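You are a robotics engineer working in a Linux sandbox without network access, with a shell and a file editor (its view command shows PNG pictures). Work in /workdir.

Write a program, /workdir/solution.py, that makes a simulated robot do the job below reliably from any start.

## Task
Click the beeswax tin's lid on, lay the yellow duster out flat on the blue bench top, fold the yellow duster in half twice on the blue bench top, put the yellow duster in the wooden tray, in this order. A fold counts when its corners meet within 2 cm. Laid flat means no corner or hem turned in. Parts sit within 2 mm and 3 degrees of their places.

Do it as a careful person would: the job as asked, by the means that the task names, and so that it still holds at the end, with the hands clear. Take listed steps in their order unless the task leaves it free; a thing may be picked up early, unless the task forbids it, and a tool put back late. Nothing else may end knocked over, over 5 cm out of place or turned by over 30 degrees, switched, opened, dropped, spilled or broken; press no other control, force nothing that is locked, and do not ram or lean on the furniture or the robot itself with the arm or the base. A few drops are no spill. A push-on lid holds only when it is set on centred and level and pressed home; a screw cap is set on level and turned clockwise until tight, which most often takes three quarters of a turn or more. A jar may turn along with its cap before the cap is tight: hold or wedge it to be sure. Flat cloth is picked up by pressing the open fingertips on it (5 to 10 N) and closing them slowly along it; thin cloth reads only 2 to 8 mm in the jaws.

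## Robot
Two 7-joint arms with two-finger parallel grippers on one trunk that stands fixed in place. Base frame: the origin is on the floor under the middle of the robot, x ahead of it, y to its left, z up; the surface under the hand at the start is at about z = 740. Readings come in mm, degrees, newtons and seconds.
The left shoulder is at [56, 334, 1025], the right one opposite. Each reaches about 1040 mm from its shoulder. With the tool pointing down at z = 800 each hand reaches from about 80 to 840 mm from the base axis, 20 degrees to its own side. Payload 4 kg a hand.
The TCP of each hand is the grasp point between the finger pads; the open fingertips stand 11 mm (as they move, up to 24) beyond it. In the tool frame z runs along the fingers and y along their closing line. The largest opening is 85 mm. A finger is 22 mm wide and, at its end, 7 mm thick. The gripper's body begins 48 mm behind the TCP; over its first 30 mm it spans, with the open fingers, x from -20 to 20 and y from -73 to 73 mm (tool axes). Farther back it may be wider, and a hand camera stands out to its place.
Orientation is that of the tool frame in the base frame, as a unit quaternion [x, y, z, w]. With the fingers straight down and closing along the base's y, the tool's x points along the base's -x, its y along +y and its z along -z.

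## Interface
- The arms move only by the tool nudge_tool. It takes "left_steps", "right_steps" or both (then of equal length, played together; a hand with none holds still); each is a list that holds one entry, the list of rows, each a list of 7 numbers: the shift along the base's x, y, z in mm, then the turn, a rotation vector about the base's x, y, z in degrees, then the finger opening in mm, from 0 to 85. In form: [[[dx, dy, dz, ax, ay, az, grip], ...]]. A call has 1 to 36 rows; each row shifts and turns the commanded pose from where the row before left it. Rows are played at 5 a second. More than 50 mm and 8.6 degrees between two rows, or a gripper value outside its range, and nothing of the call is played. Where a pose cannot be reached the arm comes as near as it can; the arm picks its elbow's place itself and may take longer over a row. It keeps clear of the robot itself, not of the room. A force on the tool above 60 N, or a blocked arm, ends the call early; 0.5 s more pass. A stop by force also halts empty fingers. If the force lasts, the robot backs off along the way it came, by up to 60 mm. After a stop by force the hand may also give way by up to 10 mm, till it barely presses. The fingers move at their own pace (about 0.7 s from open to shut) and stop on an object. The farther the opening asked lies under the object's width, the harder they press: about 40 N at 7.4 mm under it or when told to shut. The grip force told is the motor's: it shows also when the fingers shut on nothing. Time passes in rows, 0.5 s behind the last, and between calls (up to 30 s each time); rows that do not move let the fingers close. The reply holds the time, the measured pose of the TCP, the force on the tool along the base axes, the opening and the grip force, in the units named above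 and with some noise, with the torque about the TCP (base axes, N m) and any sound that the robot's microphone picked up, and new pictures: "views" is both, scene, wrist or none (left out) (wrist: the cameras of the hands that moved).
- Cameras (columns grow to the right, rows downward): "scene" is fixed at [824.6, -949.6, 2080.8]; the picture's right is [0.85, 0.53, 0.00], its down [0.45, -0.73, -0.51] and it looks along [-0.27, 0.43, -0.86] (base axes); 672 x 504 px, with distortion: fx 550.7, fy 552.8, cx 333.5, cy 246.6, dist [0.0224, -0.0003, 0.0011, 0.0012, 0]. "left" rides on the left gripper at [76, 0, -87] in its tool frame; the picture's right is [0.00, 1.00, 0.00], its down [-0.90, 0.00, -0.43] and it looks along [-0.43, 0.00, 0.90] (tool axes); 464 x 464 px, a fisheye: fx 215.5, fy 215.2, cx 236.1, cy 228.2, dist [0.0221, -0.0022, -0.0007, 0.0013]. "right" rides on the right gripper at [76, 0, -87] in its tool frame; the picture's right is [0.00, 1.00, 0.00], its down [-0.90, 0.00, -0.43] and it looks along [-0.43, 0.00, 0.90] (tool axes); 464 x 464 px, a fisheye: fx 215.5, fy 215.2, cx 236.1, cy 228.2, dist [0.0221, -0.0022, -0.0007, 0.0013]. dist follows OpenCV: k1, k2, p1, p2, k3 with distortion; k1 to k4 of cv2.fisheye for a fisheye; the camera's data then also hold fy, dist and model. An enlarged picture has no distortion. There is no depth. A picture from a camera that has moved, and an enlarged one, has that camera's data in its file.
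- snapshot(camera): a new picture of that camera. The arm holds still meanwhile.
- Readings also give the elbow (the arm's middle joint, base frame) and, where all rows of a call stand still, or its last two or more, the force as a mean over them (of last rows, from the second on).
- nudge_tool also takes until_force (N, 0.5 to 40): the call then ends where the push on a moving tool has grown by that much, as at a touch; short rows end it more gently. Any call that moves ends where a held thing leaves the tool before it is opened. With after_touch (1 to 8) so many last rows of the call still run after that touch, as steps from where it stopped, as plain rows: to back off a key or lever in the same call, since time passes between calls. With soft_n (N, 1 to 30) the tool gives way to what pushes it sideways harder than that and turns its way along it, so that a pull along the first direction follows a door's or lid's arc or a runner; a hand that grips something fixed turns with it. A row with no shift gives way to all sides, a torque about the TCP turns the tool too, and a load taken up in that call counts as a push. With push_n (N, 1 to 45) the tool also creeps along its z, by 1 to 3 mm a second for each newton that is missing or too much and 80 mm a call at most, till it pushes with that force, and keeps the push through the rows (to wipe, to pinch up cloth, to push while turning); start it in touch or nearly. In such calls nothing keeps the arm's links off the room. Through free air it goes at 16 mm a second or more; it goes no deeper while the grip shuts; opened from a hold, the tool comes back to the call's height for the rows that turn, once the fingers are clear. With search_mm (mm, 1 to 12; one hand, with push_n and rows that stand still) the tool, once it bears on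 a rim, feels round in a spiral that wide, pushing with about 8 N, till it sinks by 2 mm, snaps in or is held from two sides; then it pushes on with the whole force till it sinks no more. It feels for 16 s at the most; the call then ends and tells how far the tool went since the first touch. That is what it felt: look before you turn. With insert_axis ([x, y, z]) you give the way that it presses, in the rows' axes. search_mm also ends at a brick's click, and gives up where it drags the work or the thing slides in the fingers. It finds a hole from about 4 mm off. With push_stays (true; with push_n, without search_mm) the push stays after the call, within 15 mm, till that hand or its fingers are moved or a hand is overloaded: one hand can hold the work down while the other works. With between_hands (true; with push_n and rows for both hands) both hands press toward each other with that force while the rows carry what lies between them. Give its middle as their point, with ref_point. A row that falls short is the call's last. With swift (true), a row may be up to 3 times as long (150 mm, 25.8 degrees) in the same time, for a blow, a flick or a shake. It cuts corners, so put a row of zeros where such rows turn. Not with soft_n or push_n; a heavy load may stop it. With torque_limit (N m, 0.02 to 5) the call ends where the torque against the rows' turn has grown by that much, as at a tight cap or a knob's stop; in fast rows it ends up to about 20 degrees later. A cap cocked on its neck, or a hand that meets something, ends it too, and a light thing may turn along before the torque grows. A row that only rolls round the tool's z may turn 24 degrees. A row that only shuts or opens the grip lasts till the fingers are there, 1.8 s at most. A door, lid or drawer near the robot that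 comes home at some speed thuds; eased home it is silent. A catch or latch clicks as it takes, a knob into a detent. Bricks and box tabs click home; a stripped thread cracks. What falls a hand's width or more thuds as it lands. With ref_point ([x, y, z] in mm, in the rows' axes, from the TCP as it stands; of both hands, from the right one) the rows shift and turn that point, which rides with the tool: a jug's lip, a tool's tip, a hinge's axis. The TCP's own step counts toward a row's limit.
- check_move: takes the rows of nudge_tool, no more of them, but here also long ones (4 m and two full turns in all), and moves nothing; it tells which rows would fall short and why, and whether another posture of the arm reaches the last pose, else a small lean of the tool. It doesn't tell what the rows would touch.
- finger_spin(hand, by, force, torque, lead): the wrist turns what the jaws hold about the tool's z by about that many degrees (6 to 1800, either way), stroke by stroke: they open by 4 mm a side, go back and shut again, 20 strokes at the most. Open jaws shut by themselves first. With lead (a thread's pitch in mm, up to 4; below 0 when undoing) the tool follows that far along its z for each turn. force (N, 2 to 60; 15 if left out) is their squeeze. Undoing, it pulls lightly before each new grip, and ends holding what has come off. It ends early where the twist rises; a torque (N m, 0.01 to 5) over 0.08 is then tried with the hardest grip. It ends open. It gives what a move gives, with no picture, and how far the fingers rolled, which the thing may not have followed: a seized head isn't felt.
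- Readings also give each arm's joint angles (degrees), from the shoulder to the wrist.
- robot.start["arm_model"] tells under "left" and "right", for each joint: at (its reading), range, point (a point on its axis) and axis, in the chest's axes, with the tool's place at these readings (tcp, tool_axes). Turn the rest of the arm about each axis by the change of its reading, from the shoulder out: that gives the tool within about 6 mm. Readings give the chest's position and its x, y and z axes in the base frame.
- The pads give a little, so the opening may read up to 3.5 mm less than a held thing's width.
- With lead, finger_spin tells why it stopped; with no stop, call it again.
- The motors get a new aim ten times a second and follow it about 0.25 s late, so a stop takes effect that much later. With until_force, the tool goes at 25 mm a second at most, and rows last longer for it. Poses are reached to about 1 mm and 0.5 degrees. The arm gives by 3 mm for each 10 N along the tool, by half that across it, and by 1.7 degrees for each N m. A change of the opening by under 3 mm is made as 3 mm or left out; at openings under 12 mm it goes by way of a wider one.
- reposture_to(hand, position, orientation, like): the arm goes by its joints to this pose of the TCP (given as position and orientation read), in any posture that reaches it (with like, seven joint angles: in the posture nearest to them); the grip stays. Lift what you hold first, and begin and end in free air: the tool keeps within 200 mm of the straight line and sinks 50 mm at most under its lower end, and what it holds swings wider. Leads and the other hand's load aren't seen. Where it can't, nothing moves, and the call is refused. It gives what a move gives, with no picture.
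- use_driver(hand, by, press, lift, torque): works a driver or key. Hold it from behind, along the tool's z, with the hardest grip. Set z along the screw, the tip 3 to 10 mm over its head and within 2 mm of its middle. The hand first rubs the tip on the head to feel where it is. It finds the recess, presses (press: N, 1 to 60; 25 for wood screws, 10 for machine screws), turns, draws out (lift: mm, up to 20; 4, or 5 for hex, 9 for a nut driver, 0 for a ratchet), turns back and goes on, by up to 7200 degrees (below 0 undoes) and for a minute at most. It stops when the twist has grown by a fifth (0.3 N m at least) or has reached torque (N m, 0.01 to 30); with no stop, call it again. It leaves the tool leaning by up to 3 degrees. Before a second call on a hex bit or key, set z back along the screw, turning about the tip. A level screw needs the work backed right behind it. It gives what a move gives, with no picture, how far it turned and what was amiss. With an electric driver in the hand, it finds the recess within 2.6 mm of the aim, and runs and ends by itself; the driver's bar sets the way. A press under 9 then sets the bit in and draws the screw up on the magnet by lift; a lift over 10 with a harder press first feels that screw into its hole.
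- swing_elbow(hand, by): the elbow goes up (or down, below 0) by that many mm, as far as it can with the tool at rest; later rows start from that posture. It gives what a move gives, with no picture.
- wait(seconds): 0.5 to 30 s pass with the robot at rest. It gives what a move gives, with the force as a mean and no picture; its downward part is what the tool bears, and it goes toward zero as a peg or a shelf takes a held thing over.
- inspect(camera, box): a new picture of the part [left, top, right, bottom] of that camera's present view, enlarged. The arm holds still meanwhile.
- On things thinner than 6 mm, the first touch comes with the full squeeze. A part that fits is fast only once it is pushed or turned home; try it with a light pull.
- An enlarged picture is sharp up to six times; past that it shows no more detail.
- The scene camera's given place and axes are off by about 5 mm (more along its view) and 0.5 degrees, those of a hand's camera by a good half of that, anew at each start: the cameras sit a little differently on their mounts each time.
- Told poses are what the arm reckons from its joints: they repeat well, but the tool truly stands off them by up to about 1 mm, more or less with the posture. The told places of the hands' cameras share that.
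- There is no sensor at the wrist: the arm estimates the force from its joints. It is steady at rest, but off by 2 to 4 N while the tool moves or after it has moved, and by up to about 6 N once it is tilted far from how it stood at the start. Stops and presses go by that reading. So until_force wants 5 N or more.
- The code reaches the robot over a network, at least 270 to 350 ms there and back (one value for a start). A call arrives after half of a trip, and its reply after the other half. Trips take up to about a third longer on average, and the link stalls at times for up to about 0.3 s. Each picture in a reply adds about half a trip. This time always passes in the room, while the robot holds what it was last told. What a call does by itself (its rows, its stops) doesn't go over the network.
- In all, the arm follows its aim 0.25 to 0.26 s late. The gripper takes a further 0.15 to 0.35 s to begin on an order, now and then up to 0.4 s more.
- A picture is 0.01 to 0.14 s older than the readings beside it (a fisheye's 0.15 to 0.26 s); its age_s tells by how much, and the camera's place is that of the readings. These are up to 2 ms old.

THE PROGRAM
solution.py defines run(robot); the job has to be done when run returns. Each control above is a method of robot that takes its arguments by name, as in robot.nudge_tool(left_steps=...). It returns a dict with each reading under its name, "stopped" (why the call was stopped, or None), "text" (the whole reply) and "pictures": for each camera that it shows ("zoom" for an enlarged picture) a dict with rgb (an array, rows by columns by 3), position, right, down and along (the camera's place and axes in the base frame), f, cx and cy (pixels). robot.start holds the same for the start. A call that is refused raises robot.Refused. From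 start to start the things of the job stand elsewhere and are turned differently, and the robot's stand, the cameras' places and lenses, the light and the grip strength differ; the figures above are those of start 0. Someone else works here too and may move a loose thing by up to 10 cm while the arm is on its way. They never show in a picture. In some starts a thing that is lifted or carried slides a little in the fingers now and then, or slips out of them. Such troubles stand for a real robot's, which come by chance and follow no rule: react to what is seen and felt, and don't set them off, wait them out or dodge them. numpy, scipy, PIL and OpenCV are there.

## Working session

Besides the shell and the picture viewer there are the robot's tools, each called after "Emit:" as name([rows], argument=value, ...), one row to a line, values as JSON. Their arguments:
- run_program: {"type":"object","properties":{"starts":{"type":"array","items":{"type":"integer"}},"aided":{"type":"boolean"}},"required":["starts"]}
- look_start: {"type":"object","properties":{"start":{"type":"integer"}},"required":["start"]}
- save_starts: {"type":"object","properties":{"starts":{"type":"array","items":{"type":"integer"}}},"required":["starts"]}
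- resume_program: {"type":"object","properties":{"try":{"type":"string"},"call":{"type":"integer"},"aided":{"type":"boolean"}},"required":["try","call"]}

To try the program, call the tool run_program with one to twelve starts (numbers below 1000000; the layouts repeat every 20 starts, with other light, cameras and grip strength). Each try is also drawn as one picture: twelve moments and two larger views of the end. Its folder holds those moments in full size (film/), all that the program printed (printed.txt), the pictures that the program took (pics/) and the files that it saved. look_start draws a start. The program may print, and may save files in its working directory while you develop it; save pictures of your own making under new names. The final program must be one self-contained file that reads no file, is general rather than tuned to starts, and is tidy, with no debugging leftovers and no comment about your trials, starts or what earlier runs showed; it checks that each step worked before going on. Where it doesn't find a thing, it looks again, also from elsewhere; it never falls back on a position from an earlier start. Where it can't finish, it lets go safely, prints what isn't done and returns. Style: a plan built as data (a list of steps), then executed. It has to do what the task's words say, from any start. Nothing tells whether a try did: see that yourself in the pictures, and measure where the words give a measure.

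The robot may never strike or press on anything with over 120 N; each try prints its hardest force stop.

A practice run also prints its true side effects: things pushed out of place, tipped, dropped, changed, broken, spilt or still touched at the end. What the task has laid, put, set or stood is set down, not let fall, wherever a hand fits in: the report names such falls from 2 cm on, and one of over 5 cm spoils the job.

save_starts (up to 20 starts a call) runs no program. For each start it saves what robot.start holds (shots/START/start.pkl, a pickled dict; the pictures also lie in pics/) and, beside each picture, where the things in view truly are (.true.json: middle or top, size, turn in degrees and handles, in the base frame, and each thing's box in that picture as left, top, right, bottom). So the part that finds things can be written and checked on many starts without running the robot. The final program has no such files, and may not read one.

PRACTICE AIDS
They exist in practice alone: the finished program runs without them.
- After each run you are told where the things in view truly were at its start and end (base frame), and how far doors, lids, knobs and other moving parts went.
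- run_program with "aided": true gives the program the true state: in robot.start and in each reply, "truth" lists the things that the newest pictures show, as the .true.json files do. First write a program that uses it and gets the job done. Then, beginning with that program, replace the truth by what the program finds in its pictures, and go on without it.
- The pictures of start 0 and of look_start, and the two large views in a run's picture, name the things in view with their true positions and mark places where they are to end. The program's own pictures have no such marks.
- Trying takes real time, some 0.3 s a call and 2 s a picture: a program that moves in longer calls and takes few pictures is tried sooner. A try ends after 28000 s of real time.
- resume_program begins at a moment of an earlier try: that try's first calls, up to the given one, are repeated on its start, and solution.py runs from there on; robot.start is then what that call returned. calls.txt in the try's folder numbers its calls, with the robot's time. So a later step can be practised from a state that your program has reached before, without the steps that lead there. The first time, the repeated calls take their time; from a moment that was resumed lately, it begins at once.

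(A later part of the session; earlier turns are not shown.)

```bash
cd /workdir/dev; wc -l *.py; cat core.py
```

```text
    10 big.py
    12 brief.py
    19 colors.py
   282 core.py
   101 dbg.py
    11 draw.py
    14 heaps.py
   433 job.py
    18 kin.py
    21 ld.py
    14 looks.py
     9 multi.py
     8 pic.py
   254 plan.py
     6 res.py
   344 see.py
     7 sh.py
    14 sheet.py
     9 show.py
     4 sj.py
    27 sm.py
    18 st.py
    15 t1.py
    23 t10.py
    11 t2.py
    23 t3.py
     9 t4.py
    17 t5.py
    10 t6.py
     9 t7.py
     6 t8.py
     3 t9.py
     9 tv.py
    38 xp.py
    40 xp2.py
    13 xp3.py
  1861 total
"""Close the beeswax tin, lay the duster flat, fold it twice and put it in the tray.

Lengths are in mm and angles in degrees, in the robot's base frame.
"""
import contextlib
import functools
import itertools
from collections import namedtuple

import cv2
import numpy as np
from scipy import ndimage
from scipy.spatial.transform import Rotation

HANDS = ("left", "right")
SIDE = {"left": 1, "right": -1}
SHOULDER = {"left": np.array([60.0, 330.0, 1025.0]), "right": np.array([60.0, -330.0, 1025.0])}
UP = np.array([0.0, 0.0, 1.0])
FINGER = 23.0           # from the TCP to the ends of the shut fingers
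WRIST = 333.0           # from there back to the wrist
REACH = (275.0, 705.0)  # comfortable distances of the wrist from its shoulder
CAMERA = 76.0           # how far a hand's camera stands out from the fingers' axis
CAMERA_BACK = 110.0     # how far it sits behind the fingertips
HAND_WIDTH = 196.0      # the room that a hand needs there
BENCH = 740.0           # height of the bench top
BENCH_DEPTH = 570.0     # how far back from its front edge it may be used
LID, TIN, SHUT_TIN = 11.0, 28.0, 30.0    # heights of the lid, the tin, and both together
TRAY, TRAY_RIM, TRAY_FLOOR = 240.0, 30.0, 5.0  # the tray's width and heights
DUSTER = 330.0                           # length of the duster's side
HEM_TINT = np.array([0.82, 0.35, 0.88])  # colour of its hem, as shares of its yellow
LANDING = 14.0          # height of the fingertips when they let go of a fold
PRESS = 7.5             # newtons on the fingertips while they pinch


class Setback(Exception):
    """An attempt went wrong in a way that a fresh look and another try may mend."""


# ---------------------------------------------------------------- geometry

def norm(v):
    return np.linalg.norm(v, axis=-1)


def unit(v):
    return np.asarray(v, float) / max(norm(v), 1e-9)


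def heading(angle):
    return np.array([np.cos(np.radians(angle)), np.sin(np.radians(angle))])


def azimuth(v):
    return float(np.degrees(np.arctan2(v[1], v[0])))


def wrap(angle):
    return (angle + 180.0) % 360.0 - 180.0


def across(v):
    """The vector turned a quarter turn to the left."""
    return np.array([-v[1], v[0]])


def above(xy, height):
    return np.array([xy[0], xy[1], BENCH + height])


def other(hand):
    return HANDS[1 - HANDS.index(hand)]


class Pose(namedtuple("Pose", "tip yaw lean")):
    """A hand's pose: where its fingertips are, the azimuth of its camera's side,
    and the level vector (in degrees) by which its fingers lean off straight down."""

    def rotation(self):
        tilt = Rotation.from_rotvec([self.lean[1], -self.lean[0], 0.0], degrees=True)
        return tilt * Rotation.from_euler("xz", [180.0, self.yaw], degrees=True)

    def behind(self, by):
        return self.tip - self.rotation().apply([0.0, 0.0, by])

    def tcp(self):
        return self.behind(FINGER)

    def shifted(self, by):
        return Pose(self.tip + by, self.yaw, self.lean)

    def towards(self, other, share):
        return Pose(*(a + (b - a) * share for a, b in zip(self, other)))


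def outward(hand, point):
    """Azimuth from the shoulder to a point; the wrist's roll is centred with the camera on this side."""
    return azimuth(point[:2] - SHOULDER[hand][:2])


def overreach(hand, tip, lean):
    angle = np.radians(norm(lean))
    wrist = tip - WRIST * np.r_[np.sin(angle) * unit(lean), -np.cos(angle)]
    distance = norm(wrist - SHOULDER[hand])
    return max(distance - REACH[1], REACH[0] - distance, 0.0)


def free_pose(hand, tip, yaw, aside=(0.0, 0.0)):
    """The most upright pose that reaches a point with ease, leaning along the arm and by `aside`."""
    way = heading(outward(hand, tip))
    least = (tip[2] - 1030.0) / 4.5
    leans = [way * angle + aside for angle in sorted(np.arange(least if least > 0 else -25.0, 66.0), key=abs)]
    return Pose(tip, yaw, min(leans, key=lambda lean: overreach(hand, tip, lean)))


def level_poses(hand, tip, yaw, slant=0.0):
    """Poses that reach a point with both fingertips equally high, the most upright first."""
    leans = [heading(yaw) * angle for angle in sorted(range(-34, 35, 2), key=abs) if abs(angle) >= slant]
    return [Pose(tip + UP * 0.19 * norm(lean), yaw, lean) for lean in leans if overreach(hand, tip, lean) == 0]


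def apart(first, second):
    """Whether two hands have room for each other's cameras, side by side or one over the other."""
    staggered = abs(norm(first.lean) - norm(second.lean)) >= 30
    return norm(first.behind(CAMERA_BACK) - second.behind(CAMERA_BACK)) >= HAND_WIDTH - 48 * staggered


def side_by_side(choices):
    """The most upright poses, one from each hand's list, that keep the hands apart; or None."""
    fitting = [poses for poses in itertools.product(*choices.values()) if len(poses) == 1 or apart(*poses)]
    return dict(zip(choices, min(fitting, key=lambda poses: sum(pose.lean @ pose.lean for pose in poses)))) if fitting else None


def splay(reach):
    """The lean that keeps a hand clear of the other, when it is so far from the middle between them."""
    return np.degrees(np.arcsin(max(HAND_WIDTH / 2 + 2 - reach, 0.0) / CAMERA_BACK))


def yaw_for(hand, point, closing, then=0.0):
    """The yaw that closes the jaws along a direction and leaves room to turn on by `then`."""
    centre = outward(hand, point) - then / 2
    return centre + (azimuth(closing) - centre) % 180.0 - 90.0


def parked(hand):
    tip = np.array([400.0, 480.0 * SIDE[hand], 1030.0])
    return Pose(tip, outward(hand, tip), np.zeros(2))


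def look_pose(hand, place, height, turns=(0, 50, -50, 90, -90)):
    """A pose from which the hand's camera sees a place from above, clear of the fingers."""
    way = heading(outward(hand, place))
    poses = []
    for lean, turn in itertools.product(range(0, 46, 3), turns):
        pose = Pose(above(place - way * height * np.tan(np.radians(lean)), height), azimuth(way) + turn, way * lean)
        pose = pose.shifted(np.r_[-CAMERA * heading(pose.yaw), 0.0])
        poses.append((overreach(hand, pose.tip, pose.lean) + 0.01 * lean + 0.0001 * abs(turn), pose))
    return min(poses, key=lambda entry: entry[0])[1]


# ---------------------------------------------------------------- moving

class Arms:
    """The robot's two arms, moved through lists of poses."""

    def __init__(self, robot):
        self.robot = robot
        self.state = dict(robot.start)
        self.opening = {hand: 85.0 for hand in HANDS}
        self.sounds = ""

    def call(self, control, **arguments):
        reply = getattr(self.robot, control)(**arguments)
        self.state.update(reply)
        self.sounds += "".join(line for line in reply["text"].splitlines() if "heard" in line)
        return reply

    def gap(self, hand):
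        return self.state[hand + "_finger_gap"]

    def squeeze(self, hand):
        return self.state[hand + "_grip_force"]

    def pose(self, hand):
        rotation = Rotation.from_quat(self.state[hand + "_orientation"])
        along = rotation.apply(UP)
        tip = np.array(self.state[hand + "_position"]) + FINGER * along
        lean = unit(along[:2]) * np.degrees(np.arccos(np.clip(-along[2], -1, 1)))
        yaw = azimuth((rotation * Pose(tip, 0.0, lean).rotation().inv()).apply([1.0, 0.0, 0.0]))
        centre = outward(hand, tip)
        return Pose(tip, centre + wrap(yaw - centre), lean)

    def rows(self, paths, speed, turn, tilting=8.0):
        """Rows that lead each hand through its poses, the hands keeping in step."""
        now = {hand: self.pose(hand) for hand in paths}
        rows = {hand: [] for hand in paths}
        legs = [dict(zip(paths, poses)) for poses in zip(*paths.values())]
        for leg, pace in zip(legs, np.broadcast_to(speed, len(legs))):
            count = 1
            for hand, goal in leg.items():
                tilt = norm(goal.lean - now[hand].lean)
                swing = np.hypot(goal.yaw - now[hand].yaw, tilt)
                count = max(count, 5 * norm(goal.tip - now[hand].tip) / pace, swing / turn, tilt / tilting)
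            shares = np.linspace(0, 1, int(np.ceil(count)) + 1)
            for hand, goal in leg.items():
                poses = [now[hand].towards(goal, share) for share in shares]
                for a, b in zip(poses, poses[1:]):
                    spin = (b.rotation() * a.rotation().inv()).as_rotvec(degrees=True)
                    rows[hand].append([*(b.tcp() - a.tcp()), *spin, self.opening[hand]])
                now[hand] = goal
        return rows

    @staticmethod
    def steps(rows, part=slice(None)):
        return {hand + "_steps": [np.round(own[part], 3).tolist()] for hand, own in rows.items()}

    def play(self, rows, **options):
        every = np.concatenate(list(rows.values()))
        if norm(every[:, :3]).max() > 49.5 or norm(every[:, 3:6]).max() > 8.5:
            options["swift"] = True
        for first in range(0, len(every) // len(rows), 36):
            reply = self.call("nudge_tool", **self.steps(rows, slice(first, first + 36)), **options)
            if reply["stopped"]:
                break
        return reply

    def miss(self, goals):
        return max(norm(self.pose(hand).tip - goal.tip) for hand, goal in goals.items())

    def move(self, paths, speed=200.0, turn=8.0):
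        """Move through free air; a move that is cut short is a setback."""
        goals = {hand: path[-1] for hand, path in paths.items()}
        reply = self.play(self.rows(paths, speed, turn))
        if not reply["stopped"] and self.miss(goals) > 8:
            reply = self.play(self.rows({hand: [goal] for hand, goal in goals.items()}, 100.0, turn))
        if reply["stopped"] or self.miss(goals) > 25:
            raise Setback(reply["stopped"] or "an arm fell short of its goal")

    def lower(self, poses, force=8.0):
        """Go slowly to poses, ending early at a touch."""
        self.play(self.rows({hand: [pose] for hand, pose in poses.items()}, 25.0, 8.0), until_force=force)

    def lift(self, hands, by=80.0):
        """Raise the hands; two of them also draw apart."""
        now = {hand: self.pose(hand) for hand in hands}
        middle = np.mean([pose.tip[:2] for pose in now.values()], axis=0)
        self.move({hand: [pose.shifted(UP * min(by, 40)),
                          free_pose(hand, pose.tip + np.r_[30 * unit(pose.tip[:2] - middle), by], pose.yaw, pose.lean)]
                   for hand, pose in now.items()})

    def height(self, hand):
        return self.pose(hand).tip[2] - BENCH

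    def can_move(self, paths):
        reply = self.call("check_move", **self.steps(self.rows(paths, 2000.0, 60.0, 60.0)))
        return "short" not in reply["text"]

    def stay(self, hands, count=1, opening=None, **options):
        """Rows that stand still, to press or to work the fingers."""
        if opening is not None:
            self.opening.update(dict.fromkeys(hands, opening))
        return self.play({hand: [[0.0] * 6 + [self.opening[hand]]] * count for hand in hands}, **options)


# ---------------------------------------------------------------- seeing

def project(picture, points):
    """Pixel coordinates of points in the base frame."""
    axes = np.array([picture["right"], picture["down"], picture["along"]])
    local = (points - np.asarray(picture["position"])) @ axes.T
    k = picture.get("dist")
    if picture.get("model") == "fisheye":
        radius = norm(local[..., :2]) + 1e-9
        angle = np.arctan2(radius, local[..., 2])
        scale = angle * np.polyval([k[3], k[2], k[1], k[0], 1.0], angle ** 2) / radius
    else:
        scale = 1.0 / np.maximum(local[..., 2], 1e-3)
        if picture.get("model") == "radial":
            scale = scale * np.polyval([k[1], k[0], 1.0], (norm(local[..., :2]) * scale) ** 2)
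    focal = [picture["f"], picture.get("fy", picture["f"])]
    return local[..., :2] * scale[..., None] * focal + [picture["cx"], picture["cy"]]
```

```bash
cd /workdir/dev; cat see.py
```

```text
class TopView:
    """Pictures redrawn, each over the one before, as a map of a level plane with columns along x and rows along y."""

    def __init__(self, pictures, low, high, step=1.0, height=0.0):
        self.low, self.step = np.asarray(low, float), step
        self.eye = np.asarray(pictures[0]["position"])
        self.points = np.dstack(np.meshgrid(*(np.arange(a, b, step) for a, b in zip(low, high))))
        plane = np.dstack([self.points, np.full(self.points.shape[:2], BENCH + height)])
        self.rgb = np.zeros(plane.shape, np.uint8)
        self.seen = np.zeros(plane.shape[:2], bool)
        for picture in pictures:
            pixels = project(picture, plane).astype(np.float32)
            seen = np.all((pixels > 1) & (pixels < np.subtract(picture["rgb"].shape[1::-1], 2)), axis=-1)
            if picture.get("model") == "fisheye":
                from_middle = pixels - [picture["cx"], picture["cy"]]
                seen &= (norm(from_middle) < 215) & (from_middle[..., 1] < 24)
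            rgb = cv2.remap(cv2.GaussianBlur(picture["rgb"], (0, 0), 0.5), pixels, None, cv2.INTER_LINEAR)
            shared = seen & self.seen
            gain = self.rgb[shared].sum(axis=0) / (rgb[shared].sum(axis=0) + 1.0) if shared.any() else 1.0
            self.rgb[seen] = np.clip(rgb[seen] * gain, 0, 255)
            self.seen |= seen
        hue, saturation, value = cv2.split(cv2.cvtColor(self.rgb, cv2.COLOR_RGB2HSV))
        self.blue = (hue > 82) & (hue < 118) & (saturation > 35) & (value > 25)
        self.yellow = (hue > 13) & (hue < 38) & (saturation > 125) & (value > 40)
        red, green, blue = cv2.split(self.rgb.astype(np.float32))
        self.warmth = (red - blue) / (red + blue + 10) * (green > blue - 3)

    def place(self, pixels):
        return self.low + self.step * np.asarray(pixels, float)

    def read(self, layer, points):
        pixels = np.round((points - self.low) / self.step).astype(int)
        pixels = np.clip(pixels, 0, [layer.shape[1] - 1, layer.shape[0] - 1])
        return layer[pixels[..., 1], pixels[..., 0]]

    def depth(self, mask):
        """How far each place lies inside a mask."""
        return np.minimum(cv2.distanceTransform(mask.astype(np.uint8), cv2.DIST_L2, 5), 1e4) * self.step

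    def grown(self, mask, by):
        return self.depth(~mask) <= by if by > 0 else self.depth(mask) > -by

    def behind_tin(self, place):
        """The part of the bench that the shut tin hides."""
        top = place + (place - self.eye[:2]) * SHUT_TIN / (self.eye[2] - BENCH - SHUT_TIN)
        return (norm(self.points - place) < 31) | (norm(self.points - top) < 36)

    def cloth(self, bench):
        """The duster's mask (the largest yellow patch on the bench, with its hem) and how much of the hem's red shows."""
        possible = bench.inside(self.points) > -25
        if bench.tin is not None:
            possible &= ~self.behind_tin(bench.tin)
        solid = self.grown(self.grown(self.yellow & possible, -3), 3)
        body = largest(self.grown(solid, 7)) & solid
        around = self.grown(body, 60) & self.blue
        if not body.any() or not around.any():
            return body, body
        yellow, blue = np.median(self.rgb[body], axis=0), np.median(self.rgb[around], axis=0)
        shares = self.rgb @ np.linalg.pinv([yellow, blue, yellow * HEM_TINT])
        shares /= np.maximum(shares.sum(axis=-1, keepdims=True), 0.2)
        coloured = (shares[..., 1] < 0.5) & (shares[..., 0] + shares[..., 2] > 0.3)
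        mask = filled(largest(self.grown(body, 11) & coloured & possible))
        return mask, mask * shares[..., 2]


def largest(mask):
    count, labels, stats, _ = cv2.connectedComponentsWithStats(mask.astype(np.uint8))
    return labels == 1 + np.argmax(stats[1:, cv2.CC_STAT_AREA]) if count > 1 else mask


def contours(mask):
    found, _ = cv2.findContours(mask.astype(np.uint8), cv2.RETR_EXTERNAL, cv2.CHAIN_APPROX_NONE)
    return [contour[:, 0] for contour in found]


def filled(mask):
    return cv2.fillPoly(np.zeros(mask.shape, np.uint8), contours(mask), 1) > 0 if mask.any() else mask


Disc = namedtuple("Disc", "place lettered")


def find_discs(picture, bench, around, height, reach=320.0):
    """The round, warm-coloured tops in view, the nearest first: the tin's plain wax and the lid's lettered label."""
    view = TopView([picture], around - reach, around + reach, 1.5, height)
    warm = filled((view.warmth > 0.1) & (bench.inside(view.points) > -25))
    depth = view.depth(warm)
    peaks, count = ndimage.label((depth == ndimage.maximum_filter(depth, 27)) & (depth > 18) & (depth < 34))
    value = view.rgb.max(axis=-1)
    print_shade = cv2.morphologyEx(value, cv2.MORPH_BLACKHAT, np.ones((9, 9), np.uint8)) / (value + 1.0)
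    circle = heading(np.arange(0, 360, 10)).T
    discs = []
    for label in range(1, count + 1):
        place = view.points[peaks == label].mean(axis=0)
        ring = place + circle * (depth[peaks == label].max() + 11)
        if view.read(view.seen & ~warm, ring).mean() > 0.72 and all(norm(place - disc.place) > 30 for disc in discs):
            discs.append(Disc(place, bool(np.percentile(print_shade[norm(view.points - place) < 16], 90) > 0.13)))
    return sorted(discs, key=lambda disc: norm(disc.place - around))


def disc_middle(picture, near, height):
    """The exact middle of a warm-coloured top, from a circle fitted to its edge."""
    view = TopView([picture], near - 42, near + 42, 0.25, height)
    level = np.median(view.warmth[norm(view.points - near) < 15])
    top = filled(largest(view.grown(view.grown(view.warmth > max(level / 2, 0.05), -2), 2)))
    if top.sum() * view.step ** 2 < 1000:
        raise Setback("the tin or its lid is not where it was seen")
    edge = view.place(contours(top)[0]) - near
    fits = np.ones(len(edge), bool)
    for _ in range(6):
        solution = np.linalg.lstsq(np.c_[2 * edge[fits], np.ones(fits.sum())], norm(edge[fits]) ** 2, rcond=None)[0]
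        miss = abs(norm(edge - solution[:2]) - np.sqrt(solution[2] + solution[:2] @ solution[:2]))
        fits = miss <= max(np.percentile(miss, 70), 0.3)
    return near + solution[:2]


Tray = namedtuple("Tray", "centre yaw match")


def find_tray(picture, around):
    """The square that best has wood just inside its edge and blue bench just outside."""
    view = TopView([picture], around - 300, around + 300, 3.0, TRAY_RIM)
    contrast = (view.seen & (view.warmth > 0.03)).astype(np.float32) - (view.seen & view.blue)
    offsets = np.dstack(np.meshgrid(*[np.arange(-62, 63) * view.step] * 2))
    trays = []
    for yaw in range(-44, 46, 2):
        beyond = np.maximum(abs(offsets @ heading(yaw)), abs(offsets @ heading(yaw + 90))) - TRAY / 2
        rim = -np.sign(beyond) * (abs(beyond) < 12)
        match = cv2.filter2D(contrast, -1, rim / abs(rim).sum(), borderType=cv2.BORDER_CONSTANT)
        _, best, _, pixel = cv2.minMaxLoc(match)
        trays.append(Tray(view.place(pixel), yaw, best))
    return max(trays, key=lambda tray: tray.match)


Edge = namedtuple("Edge", "middle inward length hemmed")
Hem = namedtuple("Hem", "points cornered")  # the points run with the cloth on their left; is each end a corner?


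class Duster:
    """The duster as one view from above shows it. Its outline runs anticlockwise."""

    SPACING = 4.0

    def __init__(self, view, bench):
        self.view = view
        self.mask, tint = view.cloth(bench)
        self.red = tint > 0.3
        self.area = self.mask.sum() * view.step ** 2
        if self.area < 8000:
            raise Setback("the duster is not in view")
        self.centre = view.points[self.mask].mean(axis=0)
        contour = ndimage.gaussian_filter1d(view.place(contours(self.mask)[0][::-1]), 1.5, axis=0, mode="wrap")
        travel = np.r_[0, np.cumsum(norm(np.diff(contour, axis=0)))]
        self.outline = contour[np.searchsorted(travel, np.arange(0, travel[-1], self.SPACING))]
        self.hemmed = ndimage.median_filter(view.read(view.grown(self.red, 4.5), self.outline), 5, mode="wrap")
        self.inner_hem = self.red & view.grown(self.mask, -11)
        self.redness = cv2.GaussianBlur(np.clip(4 * tint - 0.5, 0, 1), (0, 0), 1.5 / view.step)

    def angles(self, reach):
        """The inner angle at each point of the outline, and the direction that halves it."""
        ahead, behind = (np.roll(self.outline, shift, axis=0) - self.outline for shift in (-reach, reach))
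        ahead, behind = (np.degrees(np.arctan2(way[:, 1], way[:, 0])) for way in (ahead, behind))
        inner = (behind - ahead) % 360
        return inner, ahead + inner / 2

    def rays(self, points, azimuths, length):
        """How red it is at steps along rays from points."""
        steps = heading(azimuths).T[:, None] * np.linspace(3, length, 8)[:, None]
        return self.view.read(self.redness, points[..., None, None, :] + steps)

    def hem_corners(self):
        """Where two hems meet square: the place and the hems' azimuths, with the cloth between them anticlockwise."""
        points = self.view.points[self.redness > 0.4]
        reds = np.sort(self.rays(points, np.arange(0, 360, 10), 26), axis=-1)
        arms = reds[..., :3].mean(axis=-1) - 0.8 * np.roll(reds[..., 1:7].mean(axis=-1), 18, axis=1)
        scores = np.stack([np.minimum(arms, np.roll(arms, -gap, axis=1)) for gap in range(7, 12)], axis=-1)
        depth = self.view.depth(self.mask)
        found = []
        while scores.size and scores.max() > 0.3:
            index, first, gap = np.unravel_index(scores.argmax(), scores.shape)
            point, legs = points[index], np.array([first, first + 7 + gap]) * 10.0
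            scores[norm(points - point) < 20] = 0
            outer, inner = sorted(self.view.read(depth, point + heading(legs).T * 24))
            doubles_back = self.view.read(depth, point) < 8 and outer < 7 and inner > 14
            if self.view.read(self.mask, point + heading(legs.mean()) * 20) and not doubles_back:
                found.append((point, legs))
        return found

    def trace(self, point, way):
        """Follow a hem for as long as it runs on without a bend."""
        points, ways = [point], [way]
        turns = np.arange(-21, 22, 7)
        while len(points) < 90:
            scores = self.rays(points[-1], ways[-1] + turns, 12).mean(axis=-1) - 0.002 * abs(turns)
            way = ways[-1] + turns[np.argmax(scores)]
            if scores.max() < 0.25 or abs(way - np.median(ways[-16:])) > 36 or abs(way - np.median(ways[:10])) > 55:
                break
            points.append(points[-1] + self.SPACING * heading(way))
            ways.append(way)
        return points

    def hems(self):
        """The lengths of hem of which it is plain on which side their cloth lies."""
        runs = []
        for point, (first, second) in self.hem_corners:
            runs += [self.trace(point, first), self.trace(point, second)[::-1]]
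        angles, inward = self.angles(5)
        for index in np.flatnonzero(self.hemmed & (abs(angles - 180) < 15))[::3]:
            point = self.outline[index] + heading(inward[index]) * 2
            if all(norm(run - point).min() > 8 for run in runs):
                runs.append(self.trace(point, inward[index] + 90)[:0:-1] + self.trace(point, inward[index] - 90))
        hems = []
        for run in sorted(map(np.array, runs), key=len, reverse=True):
            if len(run) > 20 and all(norm(hem.points - run[len(run) // 2]).min() > 6 for hem in hems):
                near = [[point for point, _ in self.hem_corners if norm(point - end) < 14] for end in run[[0, -1]]]
                run[[0, -1]] = [points[0] if points else end for points, end in zip(near, run[[0, -1]])]
                hems.append(Hem(run, [bool(points) for points in near]))
        return hems

    def seams(self):
        """Where one layer ends on another, as a line of hem or of shadow shows."""
        green = cv2.GaussianBlur(self.view.rgb[..., 1].astype(np.float32), (0, 0), 1.0)
        dark = cv2.morphologyEx(green, cv2.MORPH_BLACKHAT, np.ones((13, 13), np.uint8))
        return (self.red | (dark > 0.16 * (green + dark + 1))) & self.view.grown(self.mask, -7)

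    def doubt(self, bite):
        """How much speaks against a bite taking just one layer: seams between the fingers, or a fold close by."""
        patch = bite.span(3, 24)[:, None] + np.outer(np.linspace(-11, 11, 7), across(bite.way))
        crossed = self.view.read(self.seams, patch[3:]).any(axis=0).mean()
        folds = self.outline[~self.hemmed]
        from_fold = norm(bite.span()[:, None] - folds).min(initial=99.0)
        return 90 * crossed + 300 * (1 - self.view.read(self.mask, patch[4:]).mean()) + 1.6 * max(45 - from_fold, 0)

    def tips(self):
        """The outline's points that stick out: place, way inward, and whether each is a hemmed corner."""
        angles, halfway = self.angles(9)
        sharpest = (angles == ndimage.minimum_filter1d(angles, 13, mode="wrap")) & (angles < 150)
        return [(self.outline[i], heading(halfway[i]), any(norm(point - self.outline[i]) < 12 for point, _ in self.hem_corners))
                for i in np.flatnonzero(sharpest)]

    def corners(self):
        """The four corners of the rectangle that the outline comes nearest to, anticlockwise."""
        box = cv2.boxPoints(cv2.minAreaRect(self.outline.astype(np.float32)))
        box = box[np.argsort([azimuth(corner - self.centre) for corner in box])]
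        return np.array([self.outline[np.argmax(self.outline @ unit(unit(corner - box[i - 1]) + unit(corner - box[i - 3])))]
                         for i, corner in enumerate(box)])

    def edges(self):
        """The sides between those corners, each as the line that its middle part follows."""
        corners = self.corners()
        edges = []
        for first, second in zip(corners, np.roll(corners, -1, axis=0)):
            middle, along, length = (first + second) / 2, unit(second - first), norm(second - first)
            ahead, inward = (self.outline - middle) @ along, (self.outline - middle) @ across(along)
            on_edge = (abs(inward) < 25) & (abs(ahead) < 0.4 * length)
            slope, offset = np.polyfit(ahead[on_edge], inward[on_edge], 1) if on_edge.sum() > 5 else (0.0, 0.0)
            edges.append(Edge(middle + across(along) * offset, unit(across(along) - along * slope), length,
                              self.hemmed[on_edge].sum() / max(on_edge.sum(), 1)))
        return edges

    def chord(self, point, way):
        """Where a line through a point enters the duster and where it leaves."""
        line = point + np.outer(np.arange(-380.0, 380.0), way)
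        return line[np.flatnonzero(self.view.read(self.mask, line))[[0, -1]]]

    def flaps(self, least=10.0):
        """Hem that lies turned in on top: for each piece, its innermost point and the edge next to that."""
        depth = self.view.depth(self.mask) * self.red
        labels, count = ndimage.label(depth > least)
        found = []
        for label in range(1, count + 1):
            if (labels == label).sum() * self.view.step ** 2 > 15:
                tip = self.view.points[ndimage.maximum_position(depth, labels, label)]
                found.append((tip, self.outline[np.argmin(norm(self.outline - tip))]))
        return sorted(found, key=lambda flap: -norm(flap[0] - flap[1]))

    def is_rectangle(self, length, width, short_by, long_by):
        corners = self.corners()
        sides = np.sort(norm(corners - np.roll(corners, 1, axis=0))) - [width, width, length, length]
        diagonals = norm(corners[:2] - corners[2:]) - np.hypot(length, width)
        return (-short_by < sides.min() and sides.max() < long_by and diagonals.min() > -1.3 * short_by
                and self.area > (length - short_by / 2) * (width - short_by / 2))

    def lies_flat(self):
        return self.is_rectangle(DUSTER, DUSTER, 16, 25) and self.hemmed.mean() > 0.96 and not self.flaps(11)

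    def folded_once(self):
        return self.is_rectangle(DUSTER, DUSTER / 2, 22, 22) and not self.flaps(22)

    def folded_twice(self):
        return self.is_rectangle(DUSTER / 2, DUSTER / 2, 24, 24) and not self.flaps(28)


class Bench:
    """A map of where the bench top is bare, kept up from the pictures of the hand cameras."""

    LOW, HIGH, STEP = (150.0, -800.0), (1110.0, 800.0), 4.0

    def __init__(self, pictures):
        views = [TopView([picture], self.LOW, self.HIGH, self.STEP) for picture in pictures]
        top = largest(np.any([view.blue & view.seen for view in views], axis=0))
        if top.sum() * self.STEP ** 2 < 100000:
            raise Setback("the bench top is not in view")
        x, y = views[0].points[..., 0], views[0].points[..., 1]
        self.front = float(np.percentile(x[0, top.argmax(axis=1)][top.sum(axis=1) > 20], 45))
        self.ends = np.percentile(y[top & (x < self.front + 300)], [0.2, 99.8])
        self.tin = None
        self.bare = abs(y - self.ends.mean()) < 290
        for picture in pictures:
            self.update(picture)

    def spot(self, back, aside):
        """The place that lies so far back from the middle of the front edge, and so far to the left."""
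        return np.array([self.front + back, self.ends.mean() + aside])

    def inside(self, points):
        """How far points lie inside the bench top's edges."""
        x, y = points[..., 0], points[..., 1]
        return np.min([x - self.front, self.front + BENCH_DEPTH - x, y - self.ends[0], self.ends[1] - y], axis=0)

    def update(self, picture):
        if self.tin is not None:
            discs = find_discs(picture, self, self.tin, SHUT_TIN, 170.0)
            self.tin = next((disc.place for disc in discs if disc.lettered), self.tin)
        view = self.view = TopView([picture], self.LOW, self.HIGH, self.STEP)
        cloth = view.cloth(self)[0]
        fresh = view.seen & ~view.grown(cloth, 8) if cloth.sum() * self.STEP ** 2 > 8000 else view.seen
        self.bare[fresh] = view.grown(view.grown(view.blue, 8), -8)[fresh]
        free = self.bare | (self.inside(view.points) < 12)
        if self.tin is not None:
            free &= norm(view.points - self.tin) > 32
        self.distances = view.depth(free)

    def room(self, points):
        """How far points lie from the other things on the bench."""
        return self.view.read(self.distances, points)

    def clearance(self, points):
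        """How far points lie from those things and from the edges."""
        return np.minimum(self.room(points), self.inside(points))
```

```bash
cd /workdir/dev; cat plan.py
```

```text
# ---------------------------------------------------------------- planning the duster's moves

class Bite(namedtuple("Bite", "point way opening lead slant", defaults=[50.0, 0.5, 0.0])):
    """A pinch whose jaws shut along `way` and meet at `point`. With a lead of 0 both fingers sweep alike;
    with 0.5 the hand goes along, so that the inner finger rests and only the outer one sweeps.
    Slanted fingers press with their corners, which takes the lower layers along."""

    def middle(self):
        return self.point - self.way * self.opening * self.lead

    def span(self, beyond=0.0, count=6):
        return self.middle() + np.outer(np.linspace(-1, 1, count), self.way * (self.opening / 2 + beyond))


class Carry:
    """One or two bites and the way that they go. On the way they turn by `turn`; two hands end
    side by side, with the jaws shutting along x: `width` apart, or else just as they began."""

    def __init__(self, bites, turn, width=None):
        self.bites, self.turn = bites, turn
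        self.origin = np.mean([bite.point for bite in bites.values()], axis=0)
        self.offsets = {hand: bite.point - self.origin for hand, bite in bites.items()}
        self.width = width
        self.turns = {hand: turn + ((90 - azimuth(bite.way) - turn) % 180 - 90) * (len(bites) > 1)
                      for hand, bite in bites.items()}
        self.poses = side_by_side({hand: level_poses(hand, above(bite.middle(), 4 - 0.0014 * bite.opening ** 2),
                                                     yaw_for(hand, bite.middle(), bite.way, self.turns[hand]), bite.slant)
                                   for hand, bite in bites.items()})
        self.route = []     # the hands' poses, one dict after the other
        self.goal = None    # where the duster's middle will be
        self.ahead = None   # the direction of the last drag
        self.over = False   # whether the pinched ridge is to tip over forward, instead of being smoothed out

    def way(self, hand, pose):
        """The direction of a hand's bite once the hand has turned to a pose."""
        return heading(azimuth(self.bites[hand].way) + pose.yaw - self.poses[hand].yaw)

    def places(self, middle, height, share):
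        for hand, offset in self.offsets.items():
            first, reach, way = self.poses[hand], norm(offset), heading(azimuth(offset) + self.turn * share)
            lean = norm(first.lean) * heading(azimuth(first.lean) + self.turn * share) * bool(reach or self.bites[hand].slant)
            if self.width:
                reach += (self.width / 2 - reach) * share
                lean = -splay(reach) * way
            centre = outward(hand, middle + way * reach)
            yaw = np.clip(first.yaw + self.turns[hand] * share, centre - 140, centre + 140)
            yield hand, above(middle + way * reach, height + 0.19 * norm(lean)), yaw, lean

    def go(self, middle, height, share=1.0, lean=(0.0, 0.0)):
        """Add a point to the route, with a share of the turn made."""
        self.route.append({hand: free_pose(hand, tip, yaw, aside + lean)
                           for hand, tip, yaw, aside in self.places(middle, height, share)})

    def rise(self, start, heights, origin=None):
        """Lift the cloth off the bench, and only then take it aside and turn it."""
        origin = self.origin if origin is None else origin
        for height, share in zip(heights, (0.0, 0.1, 0.55, 1.0)):
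            self.go(origin + (start - origin) * share, height, share)

    def comb(self, bench, y, hanging):
        """Dip the hanging cloth behind the bench's front edge and pull it up over it,
        which strokes its lower corners out straight."""
        for back, height in ((-32, hanging + 40), (-32, max(hanging - 100, 55)), (22, max(hanging - 110, 48))):
            self.go(np.array([bench.front + back, y]), height, lean=(-18.0, 0.0))

    def land(self, end, ahead, over, floor=0.0):
        """End the drag. A ridge that is to be smoothed out comes down backwards, so that its free end spreads."""
        self.ahead, self.over = ahead, over
        if over:
            self.go(end - ahead * 20, 32 + floor, lean=ahead * -18.0)
            self.go(end, LANDING + floor, lean=ahead * -22.0)
            return self
        last = side_by_side({hand: level_poses(hand, above(tip, floor), yaw) for hand, tip, yaw, _ in self.places(end, 0.0, 1.0)})
        if last is None:
            return None
        for along, height in ((10, 52), (-12, 10), (0, 4)):
            self.route.append({hand: pose.shifted(np.r_[ahead * along, height]) for hand, pose in last.items()})
        return self


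def lay_places(bench, travel, length, width, lead, farthest=740.0):
    """End points for a drag along `travel`, each with the cost of the strip of bench that it covers."""
    ends = np.mgrid[330:800:10, -420:421:10].reshape(2, -1).T.astype(float)
    back, side = (a.ravel() for a in np.meshgrid(np.linspace(-lead, length - lead, 13), np.linspace(-0.5, 0.5, 9)))
    way = heading(travel)
    spots = ends[:, None] - np.outer(back, way) + np.outer(side * width, across(way))
    x, y = spots[..., 0], abs(spots[..., 1] + 20)
    room = bench.room(spots)
    cramped = np.maximum(45 - room, 0) ** 2 + 4000 * (room < 6) + 2 * np.maximum(28 - bench.inside(spots), 0) ** 2
    remote = 0.01 * np.maximum(y - 170, 0) ** 2 + 0.1 * np.maximum(np.maximum(x - farthest, 350 - x), 0) ** 2
    return ends, (cramped + remote).mean(axis=1) + 0.25 * cramped.max(axis=1)


def hem_carry(bench, bites, width):
    """Both hands hang the duster up by one hem and drag it down flat, towards the robot or away; or None."""
    carry = Carry(bites, wrap(90 - azimuth(bites["left"].point - bites["right"].point)), width)
    if abs(carry.turn) > 110 or carry.poses is None:
        return None
    travel = 180 * (abs(wrap(azimuth(bites["left"].way + bites["right"].way) + carry.turn)) < 90)
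    ends, costs = lay_places(bench, travel, DUSTER, DUSTER, 85)
    way, hanging = heading(travel), 290 + (DUSTER - 40 - width) * 0.35
    if travel == 0:
        end = ends[np.argmin(costs + 1e4 * (ends[:, 0] > min(690, bench.front + 455)))]
        carry.rise(np.array([bench.front + 100, end[1]]), (60, 230, hanging + 60, hanging + 60))
        carry.comb(bench, end[1], 290)
    else:
        lengths = np.minimum(min(bench.front + BENCH_DEPTH - 40, 880) - ends[:, 0], 480)
        best = np.argmin(costs + 0.2 * (480 - lengths) + 1e4 * (lengths < 380))
        end = ends[best]
        carry.rise(end - way * lengths[best], (60, 230, hanging + 60, hanging + 45))
        carry.go(end - way * 285, 260)
    carry.go(end - way * 60, 65)
    carry.goal = end - way * 110
    return carry.land(end, way, False)


def hem_carries(duster, bench):
    """Ways to spread the duster from two bites on one hem, each with how promising it is."""
    for hem in duster.hems():
        along = np.r_[0, np.cumsum(norm(np.diff(hem.points, axis=0)))]
        choices = []
        for index in range(4, len(along) - 4):
            way = across(unit(hem.points[index + 4] - hem.points[index - 4]))
            bite = Bite(hem.points[index] + way * 57, way)
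            if min(along[index], along[-1] - along[index]) > 19 and bench.clearance(bite.span(4)).min() > 15:
                at_corner = np.dot(hem.cornered, [along[index] < 40, along[-1] - along[index] < 40])
                choices.append((along[index], 70 * at_corner - duster.doubt(bite), bite))
        pairs = [(b[0] - a[0] + a[1] + b[1], a, b) for a, b in itertools.combinations(choices, 2)
                 if min(b[0] - a[0], norm(a[2].point - b[2].point)) > 112 and a[2].way @ b[2].way > 0.4]
        if pairs:
            promise, first, second = max(pairs, key=lambda pair: pair[0])
            hidden = max(DUSTER - 6 - along[-1], 0) if all(hem.cornered) and along[-1] > 285 else 0
            for bites in ((first[2], second[2]), (second[2], first[2])):
                carry = hem_carry(bench, dict(zip(HANDS, bites)), second[0] - first[0] + hidden - 3)
                if carry:
                    yield promise - 0.2 * abs(carry.turn) + 15 * carry.ahead[0], carry


def tip_carry(bench, hand, bite, over):
    """One hand hangs the duster up by one point and draws it out long on the bench, or None."""
    options = []
    for travel in range(0, 360, 15):
        ends, costs = lay_places(bench, travel, 470, 220, 75)
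        starts = ends - heading(travel) * 480
        far = norm(starts - SHOULDER[hand][:2])
        fits = ((far > 340) & (far < 850) & (norm(ends - SHOULDER[hand][:2]) < 740)
                & (starts[:, 0] > max(bench.front, 300)) & (starts[:, 0] < bench.front + BENCH_DEPTH - 20))
        turn = wrap(travel + 180 * (not over) - azimuth(bite.way))
        costs = costs + 120 * heading(travel)[0] ** 2 + 2 * max(abs(turn) - 110, 0) + 1e4 * ~fits
        options.append((costs.min(), heading(travel), turn, ends[np.argmin(costs)]))
    _, way, turn, end = min(options, key=lambda option: option[0])
    carry = Carry({hand: bite}, turn)
    if carry.poses is None:
        return None
    carry.rise(end - way * 480, (80, 300, 450, 480))
    carry.go(end - way * 50, 60)
    carry.goal = end - way * 170
    return carry.land(end, way, over)


def tip_carries(duster, bench, avoid, over):
    """Ways to draw the duster out by a corner or by a point that sticks out, the most promising first."""
    tips = duster.tips()
    tips += [(point, heading(legs.mean()), True) for point, legs in duster.hem_corners
             if norm(duster.outline - point).min() > 12]
    choices = []
    for (point, inward, is_corner), swing in itertools.product(tips, (0, 40, -40, 80, -80)):
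        way = heading(azimuth(inward) + swing)
        bite = Bite(point + inward * 36 + way * 25, way)
        if bench.clearance(bite.span(4)).min() > 15:
            used = sum(norm(point - place) < 70 for place in avoid)
            choices.append((0.7 * norm(point - duster.centre) + 90 * is_corner - 0.5 * duster.doubt(bite)
                            - 110 * used - 0.7 * abs(swing), bite))
    for _, bite in sorted(choices, key=lambda choice: -choice[0]):
        for hand in sorted(HANDS, key=lambda hand: -SIDE[hand] * bite.point[1]):
            yield tip_carry(bench, hand, bite, over)


def middle_carries(duster, bench):
    """Ways to draw the duster out by its middle, for when no corner or tip will serve."""
    middle = duster.view.points[ndimage.maximum_position(duster.view.depth(duster.mask))]
    for hand in sorted(HANDS, key=lambda hand: -SIDE[hand] * middle[1]):
        yield tip_carry(bench, hand, Bite(middle, heading(outward(hand, middle) + 90), 50.0, 0.0), False)


def fold_carries(duster, bench, ends, at_fold, at_hem):
    """Ways to lay two opposite edges on each other: the hands pinch the line between them near its ends,
    hang both halves from it and draw them down one on the other."""
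    way = unit(ends[0].inward - ends[1].inward)
    first, last = duster.chord((ends[0].middle + ends[1].middle) / 2, across(way))
    bites = []
    for end, inward in ((first, across(way)), (last, -across(way))):
        inset, slant = at_hem if duster.hemmed[norm(duster.outline - end) < 40].mean() > 0.5 else at_fold
        bites.append(Bite(end + inward * inset, way, 78.0, 0.0, slant))
    for left, right in sorted((bites, bites[::-1]), key=lambda pair: (pair[1].point - pair[0].point) @ [-0.3, 1.0]):
        carry = Carry({"left": left, "right": right}, wrap(90 - azimuth(left.point - right.point)))
        if abs(carry.turn) < 125 and carry.poses:
            yield fold_route(bench, carry, norm(last - first))


def fold_route(bench, carry, width):
    ends, costs = lay_places(bench, 0, DUSTER / 2 + 40, width, 55, 600.0)
    lanes = np.linspace(ends * [0, 1] + [bench.front + 20, 0], ends, 6)
    blocked = sum(np.maximum(25 - bench.room(lanes + [0, side * width]), 0).sum(axis=0) for side in (-0.5, -0.4, 0.4, 0.5))
    end = ends[np.argmin(costs + blocked + 0.02 * norm(ends - [500, -60]))]
    carry.rise(np.array([bench.front + 80, end[1]]), (100, 175, 180, 180))
    carry.comb(bench, end[1], 135)
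    carry.goal = end - [50, 0]
    return carry.land(end, heading(0), True)


def first_folds(duster, bench):
    edges = duster.edges()
    for ends in sorted((edges[0::2], edges[1::2]), key=lambda ends: -abs(ends[0].inward[0])):
        yield from fold_carries(duster, bench, ends, (24, 0), (24, 0))


def second_folds(duster, bench):
    edges = duster.edges()
    ends = min(edges[0::2], edges[1::2], key=lambda ends: ends[0].length + ends[1].length)
    for slant in (30, 0):
        yield from fold_carries(duster, bench, ends, (27, 0), (40, slant))


def single_folds(duster, bench, slant):
    edges = duster.edges()
    ends = min(edges[0::2], edges[1::2], key=lambda ends: ends[0].length + ends[1].length)
    way = unit(ends[0].inward - ends[1].inward)
    first, last = duster.chord((ends[0].middle + ends[1].middle) / 2, across(way))
    point = (first + last) / 2
    for hand in sorted(HANDS, key=lambda hand: -SIDE[hand] * point[1]):
        for turn in sorted((wrap(-azimuth(way)), wrap(180 - azimuth(way))), key=abs):
            carry = Carry({hand: Bite(point, way, 78.0, 0.0, slant)}, turn)
            if carry.poses:
                carry = Carry({hand: Bite(point + 10 * unit(carry.poses[hand].lean), way, 78.0, 0.0, slant)}, turn)
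            if carry.poses:
                yield fold_route(bench, carry, norm(last - first))


def tray_carries(duster, tray):
    """The right hand ploughs up the last fold, with all four layers in it, and draws the duster in over the tray's rim."""
    fold = min(duster.edges(), key=lambda edge: edge.hemmed + edge.inward[0])
    first, last = duster.chord(fold.middle, fold.inward)
    bite, free = Bite(first + fold.inward * 74, fold.inward, 80.0), norm(last - first) - 74
    for way in (heading(tray.yaw - 90), heading(tray.yaw)):
        carry = Carry({"right": bite}, wrap(azimuth(way) - azimuth(-fold.inward)))
        if carry.poses:
            rim = tray.centre - way * TRAY / 2
            carry.go(bite.point, 40, 0.0)
            carry.rise(rim - way * 45, (free + 40, free + 60, free + 60, free + 60), bite.point + fold.inward * 30)
            for along, height in ((-45, free + 14), (20, free + 8), (60, 65)):
                carry.go(rim + way * along, height)
            carry.goal = tray.centre
            yield carry.land(tray.centre + way * (free - 72), way, True, TRAY_FLOOR)
```

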